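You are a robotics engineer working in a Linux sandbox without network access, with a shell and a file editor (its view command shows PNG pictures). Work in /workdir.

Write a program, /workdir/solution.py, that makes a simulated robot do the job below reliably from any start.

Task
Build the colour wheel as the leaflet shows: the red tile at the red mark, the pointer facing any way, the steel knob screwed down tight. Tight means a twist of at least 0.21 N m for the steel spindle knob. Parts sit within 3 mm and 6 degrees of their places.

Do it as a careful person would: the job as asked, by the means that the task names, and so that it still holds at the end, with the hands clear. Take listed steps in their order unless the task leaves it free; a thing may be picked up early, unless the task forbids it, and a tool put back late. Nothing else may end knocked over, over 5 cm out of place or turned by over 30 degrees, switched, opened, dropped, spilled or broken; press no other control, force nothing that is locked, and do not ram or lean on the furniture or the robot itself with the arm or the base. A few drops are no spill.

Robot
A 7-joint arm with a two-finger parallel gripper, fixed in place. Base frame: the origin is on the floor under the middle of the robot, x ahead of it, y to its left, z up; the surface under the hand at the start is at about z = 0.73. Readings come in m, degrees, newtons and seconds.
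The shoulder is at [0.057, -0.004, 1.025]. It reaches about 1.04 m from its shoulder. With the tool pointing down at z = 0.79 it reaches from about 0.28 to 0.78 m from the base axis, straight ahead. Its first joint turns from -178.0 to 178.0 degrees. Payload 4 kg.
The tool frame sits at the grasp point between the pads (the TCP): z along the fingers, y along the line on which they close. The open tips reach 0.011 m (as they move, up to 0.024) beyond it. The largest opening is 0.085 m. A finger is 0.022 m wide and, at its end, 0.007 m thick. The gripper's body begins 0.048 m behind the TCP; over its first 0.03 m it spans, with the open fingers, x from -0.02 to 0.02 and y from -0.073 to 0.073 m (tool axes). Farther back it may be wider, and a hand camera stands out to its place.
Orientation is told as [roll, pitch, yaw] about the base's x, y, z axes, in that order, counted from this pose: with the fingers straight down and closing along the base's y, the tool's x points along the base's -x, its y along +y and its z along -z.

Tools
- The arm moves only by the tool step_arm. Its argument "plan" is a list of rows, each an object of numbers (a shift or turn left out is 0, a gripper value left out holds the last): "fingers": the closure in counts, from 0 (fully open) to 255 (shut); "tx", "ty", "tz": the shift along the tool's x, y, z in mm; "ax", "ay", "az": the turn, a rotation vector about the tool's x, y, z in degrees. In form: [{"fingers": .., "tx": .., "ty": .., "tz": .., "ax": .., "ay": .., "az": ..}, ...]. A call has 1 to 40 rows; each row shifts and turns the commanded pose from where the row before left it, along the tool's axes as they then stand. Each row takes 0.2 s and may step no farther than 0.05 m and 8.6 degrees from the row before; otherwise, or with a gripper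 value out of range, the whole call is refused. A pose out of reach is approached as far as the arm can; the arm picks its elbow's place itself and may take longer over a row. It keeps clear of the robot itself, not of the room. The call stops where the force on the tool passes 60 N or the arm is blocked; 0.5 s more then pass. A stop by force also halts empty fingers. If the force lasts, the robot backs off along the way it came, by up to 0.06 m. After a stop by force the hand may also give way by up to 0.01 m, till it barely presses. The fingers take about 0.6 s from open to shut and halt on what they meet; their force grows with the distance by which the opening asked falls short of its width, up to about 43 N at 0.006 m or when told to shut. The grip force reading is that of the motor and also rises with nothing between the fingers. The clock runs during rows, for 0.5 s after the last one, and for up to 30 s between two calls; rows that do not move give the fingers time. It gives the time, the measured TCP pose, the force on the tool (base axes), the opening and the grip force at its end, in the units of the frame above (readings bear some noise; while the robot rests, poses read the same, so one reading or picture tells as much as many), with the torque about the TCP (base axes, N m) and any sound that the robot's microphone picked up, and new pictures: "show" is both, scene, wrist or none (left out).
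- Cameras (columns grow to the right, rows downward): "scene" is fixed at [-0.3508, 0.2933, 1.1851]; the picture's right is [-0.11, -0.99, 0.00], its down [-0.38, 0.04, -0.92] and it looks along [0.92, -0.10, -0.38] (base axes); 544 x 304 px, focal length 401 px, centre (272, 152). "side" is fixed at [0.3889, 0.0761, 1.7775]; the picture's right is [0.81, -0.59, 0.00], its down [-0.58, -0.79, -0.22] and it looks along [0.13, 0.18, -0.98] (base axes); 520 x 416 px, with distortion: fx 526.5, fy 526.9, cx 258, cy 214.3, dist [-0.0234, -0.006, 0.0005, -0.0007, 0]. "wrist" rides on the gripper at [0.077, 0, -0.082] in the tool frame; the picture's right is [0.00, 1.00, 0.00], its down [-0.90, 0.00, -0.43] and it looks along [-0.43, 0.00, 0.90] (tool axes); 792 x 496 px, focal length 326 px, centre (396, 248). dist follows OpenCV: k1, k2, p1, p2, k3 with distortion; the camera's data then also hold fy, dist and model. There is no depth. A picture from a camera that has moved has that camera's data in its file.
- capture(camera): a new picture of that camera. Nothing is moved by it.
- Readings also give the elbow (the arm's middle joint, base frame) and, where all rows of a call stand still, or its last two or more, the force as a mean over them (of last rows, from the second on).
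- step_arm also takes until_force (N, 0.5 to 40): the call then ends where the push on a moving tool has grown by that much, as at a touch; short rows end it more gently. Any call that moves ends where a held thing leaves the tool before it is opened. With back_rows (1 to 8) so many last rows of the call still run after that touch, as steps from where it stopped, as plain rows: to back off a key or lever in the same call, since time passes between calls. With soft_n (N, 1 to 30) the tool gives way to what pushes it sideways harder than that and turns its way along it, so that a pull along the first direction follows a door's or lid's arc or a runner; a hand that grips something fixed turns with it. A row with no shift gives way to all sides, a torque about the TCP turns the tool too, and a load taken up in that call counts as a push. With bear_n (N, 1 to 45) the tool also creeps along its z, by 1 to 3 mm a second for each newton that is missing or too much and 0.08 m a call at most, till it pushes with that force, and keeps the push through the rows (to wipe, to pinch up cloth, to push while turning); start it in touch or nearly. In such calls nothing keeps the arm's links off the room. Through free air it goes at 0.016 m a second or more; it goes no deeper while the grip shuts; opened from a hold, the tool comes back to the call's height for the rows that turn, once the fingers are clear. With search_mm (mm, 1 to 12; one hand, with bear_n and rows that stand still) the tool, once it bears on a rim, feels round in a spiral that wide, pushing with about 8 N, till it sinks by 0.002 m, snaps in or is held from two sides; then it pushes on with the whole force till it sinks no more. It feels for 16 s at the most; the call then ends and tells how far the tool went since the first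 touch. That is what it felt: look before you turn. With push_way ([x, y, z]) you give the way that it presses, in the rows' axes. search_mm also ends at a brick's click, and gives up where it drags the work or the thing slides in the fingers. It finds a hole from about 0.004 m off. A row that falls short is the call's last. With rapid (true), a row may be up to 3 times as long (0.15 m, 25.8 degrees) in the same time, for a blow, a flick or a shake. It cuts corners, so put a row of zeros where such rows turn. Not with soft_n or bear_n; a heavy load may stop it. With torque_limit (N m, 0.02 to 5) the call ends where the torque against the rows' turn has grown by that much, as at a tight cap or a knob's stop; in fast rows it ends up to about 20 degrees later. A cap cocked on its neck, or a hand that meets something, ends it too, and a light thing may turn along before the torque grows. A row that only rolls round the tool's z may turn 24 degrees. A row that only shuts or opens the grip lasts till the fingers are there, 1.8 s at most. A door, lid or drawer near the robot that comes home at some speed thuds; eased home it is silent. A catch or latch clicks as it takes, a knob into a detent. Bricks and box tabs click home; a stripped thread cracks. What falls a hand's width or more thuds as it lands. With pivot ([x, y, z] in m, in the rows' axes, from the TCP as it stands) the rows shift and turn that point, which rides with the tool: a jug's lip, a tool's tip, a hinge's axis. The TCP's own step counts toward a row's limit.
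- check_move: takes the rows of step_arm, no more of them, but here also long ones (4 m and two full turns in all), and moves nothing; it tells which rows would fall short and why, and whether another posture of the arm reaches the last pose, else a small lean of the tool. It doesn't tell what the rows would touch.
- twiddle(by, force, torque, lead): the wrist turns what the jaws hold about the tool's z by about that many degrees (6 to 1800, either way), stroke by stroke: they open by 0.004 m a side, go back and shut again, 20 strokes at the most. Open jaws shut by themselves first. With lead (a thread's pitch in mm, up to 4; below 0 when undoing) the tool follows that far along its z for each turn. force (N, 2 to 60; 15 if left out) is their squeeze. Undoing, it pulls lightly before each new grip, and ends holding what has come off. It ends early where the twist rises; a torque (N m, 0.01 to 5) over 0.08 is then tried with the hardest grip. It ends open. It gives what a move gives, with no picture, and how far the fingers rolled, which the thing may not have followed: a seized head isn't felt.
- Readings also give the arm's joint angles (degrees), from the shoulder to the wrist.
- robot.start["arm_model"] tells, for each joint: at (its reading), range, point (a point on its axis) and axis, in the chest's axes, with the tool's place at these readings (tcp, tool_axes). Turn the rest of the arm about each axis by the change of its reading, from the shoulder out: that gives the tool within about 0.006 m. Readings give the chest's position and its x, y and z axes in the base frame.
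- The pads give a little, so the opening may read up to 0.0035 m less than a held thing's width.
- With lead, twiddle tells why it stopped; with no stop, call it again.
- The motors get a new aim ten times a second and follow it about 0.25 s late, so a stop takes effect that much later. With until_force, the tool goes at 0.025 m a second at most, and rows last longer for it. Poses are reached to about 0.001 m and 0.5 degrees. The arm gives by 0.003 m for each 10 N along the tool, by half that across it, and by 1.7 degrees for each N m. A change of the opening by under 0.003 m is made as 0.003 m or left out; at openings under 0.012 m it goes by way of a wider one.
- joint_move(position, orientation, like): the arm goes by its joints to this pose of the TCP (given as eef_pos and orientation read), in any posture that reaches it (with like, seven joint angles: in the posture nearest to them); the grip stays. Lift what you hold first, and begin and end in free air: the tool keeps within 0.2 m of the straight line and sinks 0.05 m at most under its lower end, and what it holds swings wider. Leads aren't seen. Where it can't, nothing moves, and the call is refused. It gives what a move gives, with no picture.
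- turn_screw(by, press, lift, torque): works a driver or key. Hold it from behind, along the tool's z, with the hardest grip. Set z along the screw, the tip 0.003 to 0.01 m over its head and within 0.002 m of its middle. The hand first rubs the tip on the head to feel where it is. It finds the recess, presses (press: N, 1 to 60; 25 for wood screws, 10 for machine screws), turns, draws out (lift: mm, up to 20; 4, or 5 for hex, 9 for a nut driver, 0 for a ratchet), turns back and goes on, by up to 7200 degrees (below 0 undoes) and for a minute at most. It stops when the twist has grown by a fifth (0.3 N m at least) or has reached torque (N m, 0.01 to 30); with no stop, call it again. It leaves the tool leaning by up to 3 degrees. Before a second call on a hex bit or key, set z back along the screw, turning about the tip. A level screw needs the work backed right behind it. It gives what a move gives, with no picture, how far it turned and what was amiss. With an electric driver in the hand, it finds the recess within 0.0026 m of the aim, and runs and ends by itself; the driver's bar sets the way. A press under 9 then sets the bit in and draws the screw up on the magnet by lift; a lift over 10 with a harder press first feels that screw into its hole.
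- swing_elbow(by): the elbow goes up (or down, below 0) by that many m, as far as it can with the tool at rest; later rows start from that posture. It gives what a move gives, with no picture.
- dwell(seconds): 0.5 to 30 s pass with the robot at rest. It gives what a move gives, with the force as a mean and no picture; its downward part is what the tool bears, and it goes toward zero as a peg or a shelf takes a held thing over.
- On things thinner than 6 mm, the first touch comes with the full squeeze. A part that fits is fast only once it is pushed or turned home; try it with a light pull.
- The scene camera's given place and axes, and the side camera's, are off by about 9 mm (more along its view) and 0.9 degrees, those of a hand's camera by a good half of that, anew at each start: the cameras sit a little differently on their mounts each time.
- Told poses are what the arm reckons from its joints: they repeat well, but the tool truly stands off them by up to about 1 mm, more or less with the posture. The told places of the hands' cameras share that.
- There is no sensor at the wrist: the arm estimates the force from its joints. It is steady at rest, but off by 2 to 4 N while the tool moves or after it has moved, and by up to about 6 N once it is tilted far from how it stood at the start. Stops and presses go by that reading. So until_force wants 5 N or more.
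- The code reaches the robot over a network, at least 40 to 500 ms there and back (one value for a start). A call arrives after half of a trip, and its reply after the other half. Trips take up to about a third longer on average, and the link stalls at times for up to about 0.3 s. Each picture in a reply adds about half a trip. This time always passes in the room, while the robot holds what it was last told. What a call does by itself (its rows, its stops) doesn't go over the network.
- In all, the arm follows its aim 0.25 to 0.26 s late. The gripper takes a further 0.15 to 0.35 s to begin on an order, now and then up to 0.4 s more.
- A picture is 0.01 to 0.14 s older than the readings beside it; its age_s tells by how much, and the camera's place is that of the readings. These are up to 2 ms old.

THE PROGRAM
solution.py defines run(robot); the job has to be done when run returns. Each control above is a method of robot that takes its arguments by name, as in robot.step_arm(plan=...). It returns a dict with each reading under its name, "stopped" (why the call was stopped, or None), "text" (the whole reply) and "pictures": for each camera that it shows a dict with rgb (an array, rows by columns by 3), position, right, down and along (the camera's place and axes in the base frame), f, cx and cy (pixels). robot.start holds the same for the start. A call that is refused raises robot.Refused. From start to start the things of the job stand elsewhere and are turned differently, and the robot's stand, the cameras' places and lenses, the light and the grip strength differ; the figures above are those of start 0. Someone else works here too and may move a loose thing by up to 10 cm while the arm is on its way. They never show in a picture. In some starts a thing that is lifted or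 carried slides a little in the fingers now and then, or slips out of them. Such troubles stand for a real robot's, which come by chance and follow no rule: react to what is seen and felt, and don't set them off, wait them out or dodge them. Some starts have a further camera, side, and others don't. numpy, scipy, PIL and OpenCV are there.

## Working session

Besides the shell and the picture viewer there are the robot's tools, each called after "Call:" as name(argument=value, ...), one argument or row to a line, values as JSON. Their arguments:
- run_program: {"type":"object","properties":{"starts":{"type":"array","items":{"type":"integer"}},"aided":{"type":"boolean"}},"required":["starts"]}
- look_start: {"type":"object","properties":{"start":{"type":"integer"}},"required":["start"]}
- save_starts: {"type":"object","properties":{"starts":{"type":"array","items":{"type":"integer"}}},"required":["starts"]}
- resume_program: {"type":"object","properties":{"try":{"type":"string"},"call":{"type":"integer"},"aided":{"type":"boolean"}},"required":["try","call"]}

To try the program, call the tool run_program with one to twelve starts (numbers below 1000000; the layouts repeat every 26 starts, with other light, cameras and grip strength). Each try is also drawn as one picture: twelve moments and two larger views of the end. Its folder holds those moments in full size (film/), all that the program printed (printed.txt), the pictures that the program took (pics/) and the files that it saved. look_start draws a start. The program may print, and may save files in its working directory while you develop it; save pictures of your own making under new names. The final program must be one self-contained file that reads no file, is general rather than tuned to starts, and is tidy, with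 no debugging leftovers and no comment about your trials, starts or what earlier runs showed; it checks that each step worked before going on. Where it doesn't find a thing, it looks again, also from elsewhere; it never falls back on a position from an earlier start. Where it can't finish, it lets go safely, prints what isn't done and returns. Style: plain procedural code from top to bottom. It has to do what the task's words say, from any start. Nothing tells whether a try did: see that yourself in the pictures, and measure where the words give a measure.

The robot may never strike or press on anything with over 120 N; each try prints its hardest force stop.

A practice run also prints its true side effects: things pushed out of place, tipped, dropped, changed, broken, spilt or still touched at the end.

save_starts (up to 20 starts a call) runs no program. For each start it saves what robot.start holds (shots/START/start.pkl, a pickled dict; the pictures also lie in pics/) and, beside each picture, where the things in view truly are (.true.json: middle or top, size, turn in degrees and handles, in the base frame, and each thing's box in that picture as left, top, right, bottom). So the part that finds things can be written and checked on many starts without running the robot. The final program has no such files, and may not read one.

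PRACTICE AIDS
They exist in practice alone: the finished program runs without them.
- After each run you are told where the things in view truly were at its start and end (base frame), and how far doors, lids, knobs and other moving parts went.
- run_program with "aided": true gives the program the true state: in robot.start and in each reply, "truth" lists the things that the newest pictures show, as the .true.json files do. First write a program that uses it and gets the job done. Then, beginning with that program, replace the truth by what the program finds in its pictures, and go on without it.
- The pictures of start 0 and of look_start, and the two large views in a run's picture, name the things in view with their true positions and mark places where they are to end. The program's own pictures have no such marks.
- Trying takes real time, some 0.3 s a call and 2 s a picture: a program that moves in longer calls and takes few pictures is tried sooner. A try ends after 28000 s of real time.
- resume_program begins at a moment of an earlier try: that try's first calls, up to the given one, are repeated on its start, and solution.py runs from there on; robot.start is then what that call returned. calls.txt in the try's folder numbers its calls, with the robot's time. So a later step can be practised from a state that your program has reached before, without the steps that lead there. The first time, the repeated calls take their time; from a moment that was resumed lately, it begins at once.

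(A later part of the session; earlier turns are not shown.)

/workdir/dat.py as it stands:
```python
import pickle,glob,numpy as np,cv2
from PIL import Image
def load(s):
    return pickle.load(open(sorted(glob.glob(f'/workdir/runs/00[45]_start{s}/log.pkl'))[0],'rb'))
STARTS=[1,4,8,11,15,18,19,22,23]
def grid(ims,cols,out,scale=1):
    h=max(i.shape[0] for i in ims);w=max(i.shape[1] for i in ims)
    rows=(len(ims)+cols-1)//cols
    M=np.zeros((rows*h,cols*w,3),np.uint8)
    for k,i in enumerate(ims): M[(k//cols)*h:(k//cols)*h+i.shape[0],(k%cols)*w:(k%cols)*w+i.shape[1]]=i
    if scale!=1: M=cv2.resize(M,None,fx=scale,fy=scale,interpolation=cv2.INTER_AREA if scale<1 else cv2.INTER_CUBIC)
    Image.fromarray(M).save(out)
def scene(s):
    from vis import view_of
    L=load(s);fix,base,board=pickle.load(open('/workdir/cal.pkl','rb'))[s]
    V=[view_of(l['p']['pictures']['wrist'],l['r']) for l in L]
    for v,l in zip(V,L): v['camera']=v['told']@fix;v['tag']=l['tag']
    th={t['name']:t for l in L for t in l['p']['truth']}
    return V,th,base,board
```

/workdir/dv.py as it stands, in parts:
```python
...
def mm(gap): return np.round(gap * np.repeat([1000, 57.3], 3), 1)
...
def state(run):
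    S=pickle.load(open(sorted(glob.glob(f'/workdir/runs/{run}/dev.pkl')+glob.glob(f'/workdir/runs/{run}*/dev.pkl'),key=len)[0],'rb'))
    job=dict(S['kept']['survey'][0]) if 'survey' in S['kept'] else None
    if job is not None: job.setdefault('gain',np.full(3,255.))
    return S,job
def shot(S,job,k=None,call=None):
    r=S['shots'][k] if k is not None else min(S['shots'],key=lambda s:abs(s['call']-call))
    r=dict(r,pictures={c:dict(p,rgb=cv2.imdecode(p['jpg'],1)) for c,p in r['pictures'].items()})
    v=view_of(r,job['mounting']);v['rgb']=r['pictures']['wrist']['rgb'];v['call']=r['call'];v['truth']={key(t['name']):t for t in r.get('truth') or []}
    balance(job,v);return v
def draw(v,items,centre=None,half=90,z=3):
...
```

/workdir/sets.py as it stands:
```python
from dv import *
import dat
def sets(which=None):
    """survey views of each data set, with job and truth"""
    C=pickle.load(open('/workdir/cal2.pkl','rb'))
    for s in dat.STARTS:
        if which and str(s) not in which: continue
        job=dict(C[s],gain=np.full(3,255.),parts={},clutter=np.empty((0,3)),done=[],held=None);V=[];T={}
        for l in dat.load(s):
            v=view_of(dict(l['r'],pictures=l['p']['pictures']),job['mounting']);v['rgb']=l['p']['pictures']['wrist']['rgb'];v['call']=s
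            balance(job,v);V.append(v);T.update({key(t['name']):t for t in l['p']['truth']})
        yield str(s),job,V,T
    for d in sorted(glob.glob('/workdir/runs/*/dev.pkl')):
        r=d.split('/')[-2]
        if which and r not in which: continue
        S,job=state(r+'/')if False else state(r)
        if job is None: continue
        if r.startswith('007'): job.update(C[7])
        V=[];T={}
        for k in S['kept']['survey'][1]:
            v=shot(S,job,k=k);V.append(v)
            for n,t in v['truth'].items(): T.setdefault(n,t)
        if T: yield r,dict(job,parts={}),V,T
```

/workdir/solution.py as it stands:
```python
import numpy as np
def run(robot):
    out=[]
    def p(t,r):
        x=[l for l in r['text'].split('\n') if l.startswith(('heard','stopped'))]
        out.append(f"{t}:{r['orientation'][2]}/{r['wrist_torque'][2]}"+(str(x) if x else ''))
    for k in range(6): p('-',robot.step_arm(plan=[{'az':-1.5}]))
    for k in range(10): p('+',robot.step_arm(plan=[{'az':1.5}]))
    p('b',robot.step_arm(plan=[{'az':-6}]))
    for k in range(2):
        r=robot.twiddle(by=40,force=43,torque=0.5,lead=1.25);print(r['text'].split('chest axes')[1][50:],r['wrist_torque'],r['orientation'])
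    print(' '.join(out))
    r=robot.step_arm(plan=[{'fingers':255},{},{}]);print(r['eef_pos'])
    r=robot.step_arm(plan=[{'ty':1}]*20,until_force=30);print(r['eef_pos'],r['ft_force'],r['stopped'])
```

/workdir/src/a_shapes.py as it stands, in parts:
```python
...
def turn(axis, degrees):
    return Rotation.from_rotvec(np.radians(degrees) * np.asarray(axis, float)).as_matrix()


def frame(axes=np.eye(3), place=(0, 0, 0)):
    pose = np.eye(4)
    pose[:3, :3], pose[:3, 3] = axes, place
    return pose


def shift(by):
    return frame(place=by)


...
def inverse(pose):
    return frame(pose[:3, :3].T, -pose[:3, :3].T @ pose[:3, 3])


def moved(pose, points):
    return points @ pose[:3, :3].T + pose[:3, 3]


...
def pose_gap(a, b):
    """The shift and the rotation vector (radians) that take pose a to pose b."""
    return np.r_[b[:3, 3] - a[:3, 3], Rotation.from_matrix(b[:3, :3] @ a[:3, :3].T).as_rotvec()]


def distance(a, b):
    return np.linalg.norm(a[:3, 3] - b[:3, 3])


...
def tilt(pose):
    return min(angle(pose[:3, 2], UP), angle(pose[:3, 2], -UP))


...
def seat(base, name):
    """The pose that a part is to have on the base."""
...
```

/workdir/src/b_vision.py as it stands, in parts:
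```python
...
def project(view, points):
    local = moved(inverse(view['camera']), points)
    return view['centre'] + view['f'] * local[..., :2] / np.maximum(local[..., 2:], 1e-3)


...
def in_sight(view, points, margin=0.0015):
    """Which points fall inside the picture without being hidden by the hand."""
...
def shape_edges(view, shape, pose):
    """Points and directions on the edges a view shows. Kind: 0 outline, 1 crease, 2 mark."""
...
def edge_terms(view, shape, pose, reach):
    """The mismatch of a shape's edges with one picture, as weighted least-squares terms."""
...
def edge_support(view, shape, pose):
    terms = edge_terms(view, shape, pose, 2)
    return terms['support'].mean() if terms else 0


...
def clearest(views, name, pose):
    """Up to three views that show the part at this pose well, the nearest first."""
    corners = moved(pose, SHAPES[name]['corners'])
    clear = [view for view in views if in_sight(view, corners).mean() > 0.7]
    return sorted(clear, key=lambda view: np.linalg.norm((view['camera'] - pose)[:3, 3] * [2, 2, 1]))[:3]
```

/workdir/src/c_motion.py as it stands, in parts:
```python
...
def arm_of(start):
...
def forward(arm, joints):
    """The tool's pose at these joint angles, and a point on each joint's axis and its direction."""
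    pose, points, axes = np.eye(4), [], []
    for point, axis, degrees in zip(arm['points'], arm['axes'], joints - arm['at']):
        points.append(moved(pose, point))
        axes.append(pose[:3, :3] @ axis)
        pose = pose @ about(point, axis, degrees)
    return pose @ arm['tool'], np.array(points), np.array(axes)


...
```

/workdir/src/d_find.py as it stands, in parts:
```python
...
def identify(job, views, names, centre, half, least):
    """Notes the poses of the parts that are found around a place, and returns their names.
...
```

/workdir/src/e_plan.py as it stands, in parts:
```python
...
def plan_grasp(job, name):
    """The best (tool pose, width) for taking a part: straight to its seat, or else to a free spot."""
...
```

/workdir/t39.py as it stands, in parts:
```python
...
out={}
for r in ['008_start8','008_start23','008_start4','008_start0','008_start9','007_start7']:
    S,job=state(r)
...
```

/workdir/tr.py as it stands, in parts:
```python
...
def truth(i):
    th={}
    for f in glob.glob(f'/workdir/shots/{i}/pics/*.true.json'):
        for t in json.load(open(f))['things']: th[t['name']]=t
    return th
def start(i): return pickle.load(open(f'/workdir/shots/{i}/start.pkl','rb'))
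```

```bash
cd /workdir; cat tr.py; cat > t41.py <<'E'
from tr import *
import glob,time,sys,pickle
def log(*a,**k): pass
for f in sorted(glob.glob('src/[a-e]_*.py')): exec(open(f).read())
np.set_printoptions(suppress=True,linewidth=170,precision=4)
def key(n): return {'brass':'spacer','steel':'knob','wooden':'pointer'}.get(n.split()[0],n.split()[0])
for i in range(26):
    th={}
    for k in list(range(i,40,26))+[k for k in range(1000,1020) if k%26==i]:
        try: th=truth(k)|th
        except Exception as e: pass
    if 'colour wheel base' not in th and 'colour wheel board' not in th: print(i,'no base',len(th)); continue
    if 'colour wheel base' in th:
        b=np.array(th['colour wheel base']['centre']);b[2]=.7468
        board=frame(turn(UP,45),b)@inverse(BASE_ON_BOARD)
    else:
        b=np.array(th['colour wheel board']['centre']);b[2]=.7343;board=frame(turn(UP,45),b)
    print(i,len([n for n in th if key(n) in SHAPES]),board[:2,3],[(key(n),moved(inverse(board),np.array(t['centre'])),t['tilt'],t['yaw']) for n,t in th.items() if key(n) in ('spacer','knob')])
E
python t41.py
```

```text
import pickle,json,glob
import numpy as np
def truth(i):
    th={}
    for f in glob.glob(f'/workdir/shots/{i}/pics/*.true.json'):
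        for t in json.load(open(f))['things']: th[t['name']]=t
    return th
def start(i): return pickle.load(open(f'/workdir/shots/{i}/start.pkl','rb'))
0 14 [0.5308 0.2758] [('spacer', array([-0.1934, -0.157 ,  0.0037]), 90, -45.0), ('knob', array([-0.1326, -0.1428,  0.0127]), 0, -48.0)]
1 14 [0.5658 0.2408] [('spacer', array([-0.0407, -0.123 ,  0.0127]), 0, -135.0), ('knob', array([-0.1432, -0.1336,  0.0127]), 0, -152.0)]
2 14 [0.5298 0.2758] [('spacer', array([-0.1567, -0.099 ,  0.0127]), 0, -20.0), ('knob', array([-0.1333, -0.1435,  0.0127]), 0, 110.0)]
3 14 [0.53  0.276] [('spacer', array([ 0.169 , -0.251 ,  0.0127]), 0, 77.0), ('knob', array([-0.1294, -0.1153,  0.0127]), 0, -45.0)]
4 14 [0.6368 0.2408] [('spacer', array([-0.1581, -0.1457,  0.0127]), 0, -166.0), ('knob', array([-0.1171, -0.14  ,  0.0127]), 0, 40.0)]
5 14 [0.4598 0.2758] [('spacer', array([-0.0351, -0.2871,  0.0127]), 0, 95.0), ('knob', array([-0.0853, -0.1336,  0.0127]), 0, 97.0)]
6 14 [0.4948 0.2408] [('spacer', array([ 0.1785, -0.2531,  0.0037]), 0, 156.0), ('knob', array([-0.1213, -0.1344,  0.0127]), 0, 179.0)]
7 14 [0.4238 0.3118] [('spacer', array([-0.0428, -0.1732,  0.0127]), 0, 47.0), ('knob', array([-0.1121, -0.128 ,  0.0127]), 0, -80.0)]
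8 14 [0.5298 0.2758] [('spacer', array([ 0.013 , -0.198 ,  0.0127]), 0, -116.0), ('knob', array([-0.18  , -0.1365,  0.0057]), 14, 171.0)]
9 14 [0.5658 0.2408] [('spacer', array([ 0.1545, -0.157 ,  0.0127]), 0, -110.0), ('knob', array([-0.1461, -0.1237,  0.0127]), 0, 9.0)]
10 14 [0.5658 0.3118] [('spacer', array([ 0.1644, -0.1853,  0.0127]), 0, -2.0), ('knob', array([-0.1051, -0.1054,  0.0127]), 0, 48.0)]
11 14 [0.4598 0.3468] [('spacer', array([-0.1864,  0.1301,  0.0037]), 90, 136.0), ('knob', array([-0.139 , -0.1025,  0.0127]), 0, 14.0)]
12 14 [0.5658 0.3818] [('spacer', array([ 0.1672, -0.2475,  0.0127]), 0, -118.0), ('knob', array([-0.163 , -0.1138,  0.0127]), 0, -150.0)]
13 14 [0.4598 0.2758] [('spacer', array([-0.1899, -0.1846,  0.0037]), 90, 133.0), ('knob', array([-0.1298, -0.1146,  0.0127]), 0, -45.0)]
14 no base 15
15 14 [0.5298 0.2758] [('spacer', array([-0.1538, -0.1754,  0.0127]), 0, -4.0), ('knob', array([-0.1362, -0.1039,  0.0127]), 0, 151.0)]
16 14 [0.601 0.205] [('spacer', array([-0.1867,  0.0679,  0.0037]), 90, -46.0), ('knob', array([-0.1047, -0.1018,  0.0127]), 0, -180.0)]
17 14 [0.4948 0.3818] [('spacer', array([-0.1652, -0.2348,  0.0127]), 0, -33.0), ('knob', array([-0.1496, -0.1386,  0.0127]), 0, -93.0)]
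18 14 [0.5308 0.2048] [('spacer', array([-0.1793, -0.0806,  0.0037]), 0, 147.0), ('knob', array([-0.1482, -0.14  ,  0.0127]), 0, 61.0)]
19 14 [0.6008 0.3468] [('spacer', array([-0.1291, -0.3062,  0.0037]), 90, -135.0), ('knob', array([-0.11  , -0.1259,  0.0127]), 0, -112.0)]
20 no base 14
21 14 [0.5298 0.2758] [('spacer', array([-0.163 , -0.2581,  0.0127]), 0, -156.0), ('knob', array([-0.1595, -0.1117,  0.0127]), 0, -175.0)]
22 14 [0.4948 0.3818] [('spacer', array([-0.168 , -0.0933,  0.0127]), 0, 83.0), ('knob', array([-0.1298, -0.1146,  0.0127]), 0, -45.0)]
23 14 [0.5298 0.2758] [('spacer', array([ 0.1912, -0.2404,  0.0037]), 90, 137.0), ('knob', array([-0.1779, -0.1457,  0.0077]), 44, -79.0)]
24 14 [0.6008 0.2758] [('spacer', array([-0.1779, -0.0707,  0.0037]), 0, -72.0), ('knob', array([-0.1298, -0.1146,  0.0127]), 0, -45.0)]
25 14 [0.4948 0.3118] [('spacer', array([-0.0612, -0.3005,  0.0037]), 0, -4.0), ('knob', array([-0.0676, -0.1372,  0.0127]), 0, 66.0)]
```

```bash
cd /workdir; cat > t42.py <<'E'
from sets import *
ims=[]
for nm,job,V,T in sets(['11','19','0','008_start0','008_start23']):
    c=np.array(T['spacer']['centre']);job['parts']={}
    identify(job,V,['spacer'],c,(0.05,0.05),0.2);P=job['parts']['spacer']
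    print(nm,T['spacer']['yaw'],(inverse(job['board'])@P)[:3,2:].T)
    for v in clearest(V,'spacer',P)[:2]: ims.append(draw(v,[('spacer',P)],half=45,z=3))
grid(ims,4,'v/a.png')
E
python t42.py
```

```text
11 136.0 [[ 1.     0.006 -0.   ]
 [-0.186  0.13   0.004]]
19 -135.0 [[-0.005 -1.     0.   ]
 [-0.129 -0.306  0.004]]
008_start0 -45.0 [[ 0.999  0.034  0.   ]
 [-0.192 -0.157  0.003]]
008_start23 137.0 [[ 0.998  0.062  0.   ]
 [ 0.191 -0.24   0.003]]
```

View /workdir/v/a.png

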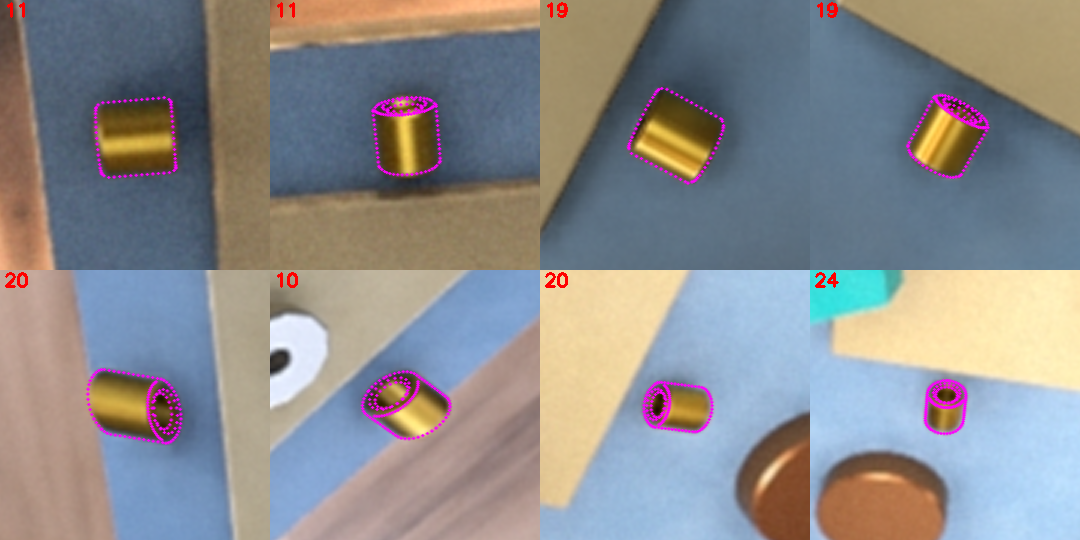

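```bash
cd /workdir; cat > t40.py <<'E'
from tr import *
import glob,time,sys,pickle
def log(*a,**k): pass
for f in sorted(glob.glob('src/[a-e]_*.py')): exec(open(f).read())
np.set_printoptions(suppress=True,linewidth=170,precision=3)
def key(n): return {'brass':'spacer','steel':'knob','wooden':'pointer'}.get(n.split()[0],n.split()[0])
J=pickle.load(open('surv2.pkl','rb'))['008_start8']
def layout(i):
    s=start(i);arm=arm_of(s);th={}
    for k in list(range(i,40,26))+[k for k in range(1000,1020) if k%26==i]: th=truth(k)|th
    if 'colour wheel base' in th: b=np.array(th['colour wheel base']['centre'])
    elif 'colour wheel board' in th: b=np.array(th['colour wheel board']['centre'])+[.0212,.0212,0]
    else: b=np.array(th['wooden pointer']['centre'])+[.1117,.1117,0]
    b[2]=.7468
    base=frame(turn(UP,45),b)
    job=dict(arm=arm,base=base,board=base@inverse(BASE_ON_BOARD),clutter=moved(base@inverse(BASE_ON_BOARD)@inverse(J['board']),J['clutter']),parts={},held=None,done=[])
    for n,t in th.items():
        if key(n) in SHAPES:
            R=turn(UP,t['yaw'])
            if t['tilt']:
                l=moved(inverse(job['board']),np.array(t['centre']));k=np.argmax(abs(l[:2])-BOARD['outline'].max(0))
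                out=job['board'][:3,k]*np.sign(l[k]);R=turn(np.cross(UP,out),t['tilt'])@R
            job['parts'][key(n)]=frame(R,t['centre'])
    for n,p in job['parts'].items():
        job['clutter']=job['clutter'][np.linalg.norm(job['clutter'][:,:2]-p[:2,3],axis=1)>SHAPES[n]['radius']+.015]
    return job
if __name__=='__main__':
  for i in map(int,sys.argv[1:]):
    job=layout(i)
    for n in TILES+STACK:
        if n in job['parts']:
            t=time.time();job['why']=None
            g=plan_grasp(job,n)
            if g is None or eval(job['why'].split()[1])>6: print(i,n,round(tilt(job['parts'][n])),job['why'],round(time.time()-t,1),flush=True)
        job['parts'][n]=seat(job['base'],n)
E
(python t40.py 0 1 2 3 4 5 6 7 8 9 10 11 12 > o1.txt 2>&1 &  python t40.py 13 14 15 16 17 18 19 20 21 22 23 24 25 > o2.txt 2>&1; wait); cat o1.txt o2.txt
```

```text
0 spacer 90 cost 5.5+2.3 lean 27 w 16 hold [ 0.   0.  24.1] 4.3
4 orange 0 cost 8.5+3.9 lean 18 w 63 hold [-7.1  5.9 17.6] 6.9
5 white 34 cost 4.6+1.6 lean 20 w 32 hold [ 6.   0.  21.7] 15.7
6 spacer 0 cost 5.6+0.5 lean 18 w 16 hold [-6.   0.  24.1] 1.8
10 purple 11 cost 7.6+3.8 lean 14 w 68 hold [-15.   -0.   13.5] 7.0
11 teal 19 cost 9.4+4.7 lean 18 w 63 hold [ 5.1 -5.9 18.6] 2.5
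11 spacer 90 cost 6.9+2.9 lean 18 w 16 hold [ 0.   0.  22.6] 5.7
12 red 0 cost 7.2+2.5 lean 9 w 63 hold [-1.2  5.9 17.8] 14.3
12 orange 0 cost 3.1+3.1 lean 18 w 44 hold [-6.  -0.  21.7] 0.3
12 pink 0 cost 7.2+3.9 lean 9 w 63 hold [-1.2 -5.9 17.8] 5.1
13 spacer 90 cost 5.5+2.3 lean 27 w 16 hold [ 0.   0.  24.1] 5.1
14 teal 0 cost 9.3+3.7 lean 27 w 68 hold [-7.6  0.  23.5] 3.6
14 spacer 90 cost 5.1+2.6 lean 18 w 16 hold [ 0.   0.  22.6] 3.5
15 teal 13 cost 9.2+3.8 lean 28 w 68 hold [-12.1   0.   25.9] 7.3
16 spacer 90 cost 6.9+2.9 lean 18 w 16 hold [ 0.  -0.  22.6] 5.6
18 blue 21 cost 7.8+0.4 lean 41 w 44 hold [ 6.  -0.  23.2] 5.7
19 red 14 cost 0.7+12.1 lean 14 w 44 hold [ 0.   0.  21.7] 18.1
19 orange 0 cost 3.3+12.4 lean 27 w 44 hold [ 6.   0.  21.7] 3.4
19 pink 0 cost 1.2+12.3 lean 9 w 44 hold [ 0.   0.  21.7] 6.4
19 spacer 90 cost 6.9+2.6 lean 18 w 16 hold [-0.   0.  22.6] 1.8
22 orange 0 cost 7.2+3.9 lean 9 w 63 hold [-1.2  5.9 17.8] 7.3
22 white 37 cost 4.6+1.6 lean 25 w 32 hold [ 6.  -0.  21.7] 1.4
23 spacer 90 cost 6.9+3.2 lean 18 w 16 hold [ 0.  -0.  22.6] 1.8
24 teal 0 cost 10.1+4.6 lean 36 w 68 hold [ 6.4 -0.  25.5] 2.8
```

```bash
cd /workdir; cat > t43.py <<'E'
import pickle,glob,sys,numpy as np
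np.set_printoptions(suppress=True,linewidth=170,precision=3)
for d in sorted(glob.glob(f'runs/{sys.argv[1]}*/dev.pkl')):
    S=pickle.load(open(d,'rb'));last={}
    for s in S['shots']:
        for t in s.get('truth') or []:
            c=np.array(t['centre']);n=t['name']
            if n in last and np.linalg.norm(c-last[n][0])>0.002 and s['width']>0 and abs(c[2]-last[n][0][2])<0.012 and c[2]<0.757 or n in last and 'base' in n and np.linalg.norm(c-last[n][0])>0.0015:
                print(d.split('/')[1],n,last[n][1],'->',s['call'],'t',s['t'],(c-last[n][0])*1000,'hand dist before',round(np.linalg.norm(last[n][2]-last[n][0]),3),'after',round(np.linalg.norm(s['eef_pos']-last[n][0]),3))
            last[n]=(c,s['call'],np.array(s['eef_pos']))
E
python t43.py 00; tail -n 3 runs/008_start4/calls.txt; ls runs/008_start4
```

```text
008_start0 white tone disc 467 -> 470 t 1579.7 [36. 82.  0.] hand dist before 0.101 after 0.067
008_start4 purple wheel tile 212 -> 215 t 785.6 [-75. -25.   0.] hand dist before 0.102 after 0.067
463 1828.0 s step_arm
464 1829.3 s step_arm
465 1831.6 s step_arm
calls.txt
dev.log
dev.pkl
film
film.png
pics
printed.txt
solution.py
```

```bash
cd /workdir; cat > t44.py <<'E'
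from dv import *
import re
def sup(v,base,done):
    T=[edge_terms(v,BASE,base,2)]+[edge_terms(v,SHAPES[n],seat(base,n),2) for n in done if n!='pointer']
    T=[t for t in T if t]
    return np.concatenate([t['support'] for t in T]).mean() if T else 0
rng=np.random.default_rng(0)
for r in ['008_start4','008_start9','008_start0']:
    S,job=state(r);print(r)
    for l in open(f'runs/{r}/dev.log'):
        m=re.match(r'\d \[(\d+)\]  base (\w+)',l)
        if not m: continue
        v=shot(S,job,call=int(m[1]));n=m[2];done=(TILES+STACK)[:(TILES+STACK).index(n)]
        b=fit([v],BASE,job['base'],[6,4,3,2,2],[0.001,0.001,0.0001,1e-4,1e-4,0.002])
        off=[]
        for d in (0.003,0.01,0.04):
            vals=[]
            for a in range(0,360,45):
                B=shift(turn(UP,a)@X*d)@job['base'];B2=fit([v],BASE,B,[6,4,3,2,2],[0.001,0.001,0.0001,1e-4,1e-4,0.002])
                if distance(B,B2)<0.0012: vals.append((edge_support(v,BASE,B2),sup(v,B2,done)))
            off.append(np.max(vals,0).round(2) if vals else None)
        print(' ',n,mm(pose_gap(job['base'],b))[[0,1,5]],round(edge_support(v,BASE,b),2),round(sup(v,b,done),2),*off)
E
python t44.py
```

```text
008_start4
  red [-0.4 -0.1 -0. ] 0.77 0.77 [0.39 0.39] [0.21 0.21] [0.22 0.22]
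  orange [-0.2  0.1 -0. ] 0.85 0.63 [0.49 0.37] [0.27 0.23] [0.24 0.23]
  yellow [-0.1  0.1  0. ] 0.79 0.74 [0.44 0.37] [0.25 0.23] [0.2 0.2]
  green [-0.  0.  0.] 0.74 0.66 [0.4  0.39] [0.34 0.26] [0.21 0.2 ]
  teal [ 0.2 -0.4  0. ] 0.69 0.65 [0.37 0.31] [0.26 0.23] [0.22 0.22]
  blue [-0. -0.  0.] 0.62 0.62 [0.4  0.31] [0.27 0.21] [0.2 0.2]
  purple [ 0.1 -0.1 -0. ] 0.64 0.6 [0.41 0.34] [0.35 0.23] [0.21 0.2 ]
  pink [-0.2 -0.1 -0. ] 0.65 0.61 [0.42 0.33] [0.33 0.23] [0.21 0.2 ]
  black [ 0.  -0.2 -0. ] 0.72 0.62 [0.45 0.36] [0.31 0.23] [0.24 0.21]
  grey [-0.3 -0.   0. ] 0.82 0.66 [0.51 0.37] [0.33 0.24] [0.22 0.21]
  white [-0.1 -0.  -0. ] 0.75 0.63 [0.48 0.4 ] [0.34 0.25] [0.22 0.23]
  spacer [-0.2 -0.2  0. ] 0.86 0.66 [0.53 0.39] [0.31 0.27] [0.21 0.25]
  pointer [-0.4 -0.3  0. ] 0.81 0.55 [0.52 0.34] [0.29 0.22] [0.21 0.22]
  knob [-0.   0.3 -0. ] 0.82 0.56 [0.53 0.39] [0.32 0.27] [0.23 0.24]
008_start9
  red [-0.1 -0.5  0. ] 0.83 0.83 [0.36 0.36] [0.19 0.19] [0.17 0.17]
  orange [-0.1 -0.5  0. ] 0.7 0.6 [0.45 0.38] [0.2  0.19] [0.16 0.16]
  yellow [0.9 0.  0. ] 0.38 0.3 [0.39 0.36] [0.24 0.21] [0.25 0.2 ]
  green [-0.   0.3 -0. ] 0.43 0.36 [0.41 0.37] [0.2  0.18] [0.17 0.18]
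  teal [ 0.7 -0.9  0. ] 0.57 0.56 [0.37 0.35] [0.24 0.18] [0.22 0.19]
  blue [ 0.6 -0.1  0. ] 0.43 0.41 [0.31 0.35] [0.22 0.17] [0.23 0.18]
  purple [-0.2 -0.7  0. ] 0.53 0.45 [0.32 0.33] [0.21 0.18] [0.21 0.19]
  pink [-0.1 -0.1  0. ] 0.22 0.31 [0.25 0.34] [0.22 0.18] [0.2  0.19]
  black [-0.1 -0.1 -0. ] 0.77 0.54 [0.52 0.39] [0.3 0.2] [0.2  0.18]
  grey [ 0.3 -0.5  0. ] 0.72 0.54 [0.51 0.36] [0.36 0.22] [0.19 0.18]
  white [ 0.3 -0.2  0. ] 0.82 0.62 [0.53 0.37] [0.33 0.25] [0.19 0.2 ]
  spacer [-0.  -0.3 -0. ] 0.69 0.64 [0.47 0.4 ] [0.28 0.25] [0.21 0.22]
  pointer [ 0.1 -0.3 -0. ] 0.77 0.49 [0.53 0.37] [0.32 0.21] [0.22 0.2 ]
  knob [-0.1 -0.2 -0. ] 0.81 0.52 [0.52 0.37] [0.34 0.25] [0.19 0.2 ]
008_start0
  red [-0.1 -0.3 -0. ] 0.62 0.62 [0.39 0.39] [0.23 0.23] [0.17 0.17]
  orange [-0.2 -0.1 -0. ] 0.77 0.73 [0.4  0.34] [0.24 0.21] [0.19 0.2 ]
  yellow [-0.1  0.1  0. ] 0.67 0.65 [0.35 0.27] [0.28 0.19] [0.2  0.17]
  green [ 0.1  0.1 -0. ] 0.61 0.66 [0.35 0.28] [0.25 0.17] [0.2  0.16]
  teal [ 0.1 -0.3 -0. ] 0.51 0.63 [0.32 0.25] [0.21 0.17] [0.2  0.16]
  blue [ 0.1 -0.2  0. ] 0.44 0.51 [0.28 0.28] [0.24 0.18] [0.2  0.17]
  purple [ 0.1 -0.1  0. ] 0.47 0.53 [0.3  0.28] [0.2  0.17] [0.2  0.17]
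  pink [-0.2 -0.1 -0. ] 0.59 0.59 [0.38 0.28] [0.34 0.22] [0.16 0.15]
  black [-0.2  0.1  0. ] 0.71 0.59 [0.43 0.32] [0.26 0.19] [0.2  0.15]
  grey [-0.2 -0.2 -0. ] 0.79 0.62 [0.48 0.38] [0.32 0.2 ] [0.19 0.17]
  white [-0.5 -0.1 -0. ] 0.69 0.62 [0.5  0.38] [0.33 0.21] [0.18 0.18]
```

```bash
cd /workdir; cat > t45.py <<'E'
from dv import *
import re
r='008_start9';S,job=state(r);ims=[]
for l in open(f'runs/{r}/dev.log'):
    m=re.match(r'\d \[(\d+)\]  base (\w+)',l)
    if not m or m[2] not in ('pink','yellow'): continue
    v=shot(S,job,call=int(m[1]));n=m[2];done=(TILES+STACK)[:(TILES+STACK).index(n)]
    im=v['rgb'].copy()
    for sh,P in [(BASE,job['base'])]+[(SHAPES[k],seat(job['base'],k)) for k in done]:
        pts,_,_=shape_edges(v,sh,P);pts=pts[in_sight(v,pts)]
        for p in project(v,pts): cv2.circle(im,tuple(int(a) for a in np.round(p*16)),10,(255,0,255),-1,cv2.LINE_AA,4)
    ims.append(im)
    b=fit([v],BASE,job['base'],[8,6,4,3,2,2],[0.001,0.001,0.001,.01,.01,0.005]);print(n,mm(pose_gap(job['base'],b)),edge_support(v,BASE,b),S['shots'][v['call'] and [s['call'] for s in S['shots']].index(v['call'])]['joint angles'])
grid(ims,2,'v/a.png')
E
python t45.py
```

```text
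yellow [ 1.  -0.1  1.2  0.2  0.  -0. ] 0.6166227033506625 [33.2, 46.8, 29.6, 90.5, -49.8, 40.8, -112.8]
pink [ 0.4 -0.5 -0.2  0.  -0.   0. ] 0.2266152591049282 [14.2, 54.8, -43.9, 84.8, 63.2, 52.9, 99.0]
```

View /workdir/v/a.png

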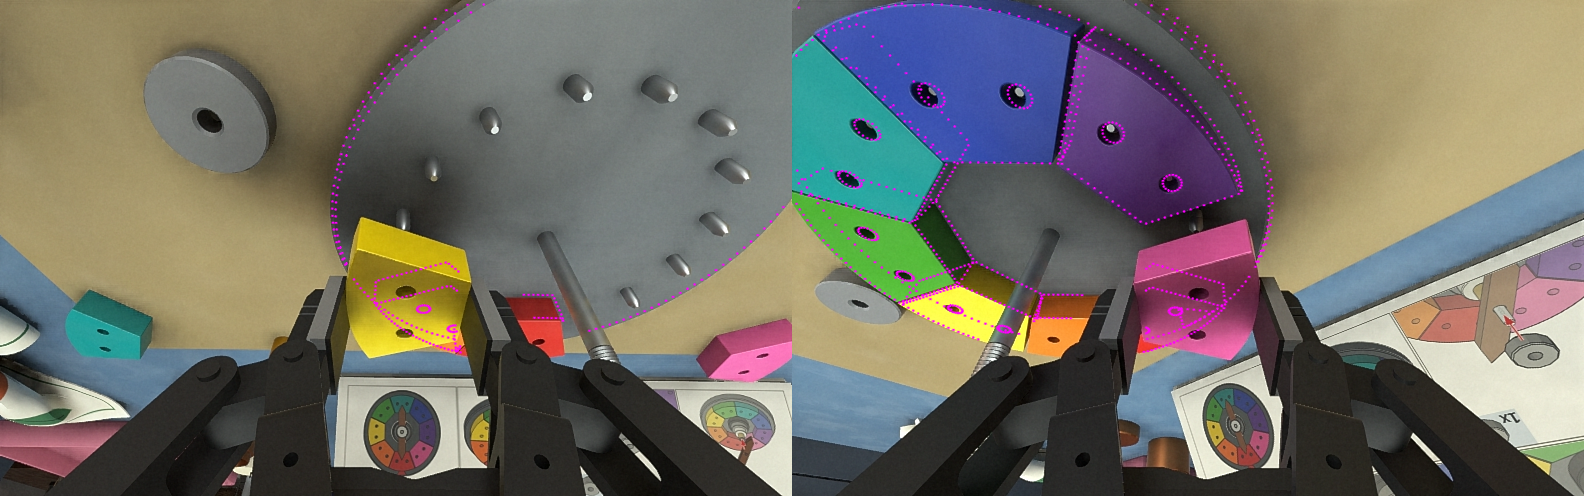

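```bash
cd /workdir; for r in 011_start4 012_start4; do echo == $r; cut -c1-330 runs/$r/printed.txt | head -40; done; sed -n '/^def run/,$p' runs/012_start4/solution.py | head -50; grep -h -A3 twiddle runs/008_start9/dev.log | cut -c1-300
```

```text
== 011_start4
start:111.0/-0.01['stopped: the twist at the wrist rose to the torque asked for'] shut0.0288:111.0/0.0 -:112.0/-0.29 -:113.2/-0.28 -:114.9/-0.26 -:116.3/-0.27 -:117.9/-0.24 -:119.3/-0.18 -:120.8/-0.17 -:122.5/-0.2 -:123.9/-0.12 -:125.5/-0.17 -:127.0/-0.06 -:128.7/-0.06 +:127.5/0.13 +:126.1/0.13 +:124.6/0.12 +:123.3/0.15 +:121.9/
== 012_start4
0]]
fingers rolled: 40.0
strokes: 1 [0.07, 0.0, -0.01] [0.1, 0.6, 70.7]
0]]
fingers rolled: 40.0
strokes: 1 [-0.23, -0.09, -0.03] [-0.4, 0.6, 30.8]
-:112.4/0.01 -:113.7/0.0 -:115.4/-0.05 -:116.9/-0.03 -:118.2/-0.01 -:119.7/0.0 +:118.4/-0.08 +:116.9/-0.05 +:115.5/-0.01 +:113.8/0.0 +:112.3/-0.06 +:110.9/-0.05 +:109.2/-0.01 +:107.9/-0.04 +:106.5/-0.03 +:104.7/-0.02 b:110.9/-0.11
[0.6578, 0.2623, 0.8494]
[0.6524, 0.2712, 0.8489] [5.9, -10.2, -0.6] None
def run(robot):
    out=[]
    def p(t,r):
        x=[l for l in r['text'].split('\n') if l.startswith(('heard','stopped'))]
        out.append(f"{t}:{r['orientation'][2]}/{r['wrist_torque'][2]}"+(str(x) if x else ''))
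    for k in range(6): p('-',robot.step_arm(plan=[{'az':-1.5}]))
    for k in range(10): p('+',robot.step_arm(plan=[{'az':1.5}]))
    p('b',robot.step_arm(plan=[{'az':-6}]))
    for k in range(2):
        r=robot.twiddle(by=40,force=43,torque=0.5,lead=1.25);print(r['text'].split('chest axes')[1][50:],r['wrist_torque'],r['orientation'])
    print(' '.join(out))
    r=robot.step_arm(plan=[{'fingers':255},{},{}]);print(r['eef_pos'])
    r=robot.step_arm(plan=[{'ty':1}]*20,until_force=30);print(r['eef_pos'],r['ft_force'],r['stopped'])
1 [425] twiddle None 900.0 [ 0.3 -0.7  7.5] [0.7, -0.7, 59.3] [0.03, -0.08, 0.0]
1 [427] twiddle None 900.0 [ 0.7 -0.4  0.8] [0.9, -0.1, 59.2] [-0.1, -0.02, 0.06]
1 [429]    text twiddle stopped: the twist at the wrist rose to the torque asked for
1 [429] twiddle the twist at the wrist rose to the torque asked for 593.0 [ 1.  -0.2  1.1] [0.6, -0.6, 176.5] [-0.13, 0.09, 0.13]
2 [431]   travel level 0.882 joints [ 14.  42. -34.  77.  37.  64. 107.] want [ 32.  37.   0.  78.  12.  57. 124.]
2 [435]   travel level 0.925 joints [  33.   38.   21.   78.  -26.   61. -114.] want [  21.   37.    0.   78.  -12.   57. -124.]
1 [436]  locate knob 0.69 err [-0.6  0.8 -0.1] tilt 0/0
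```

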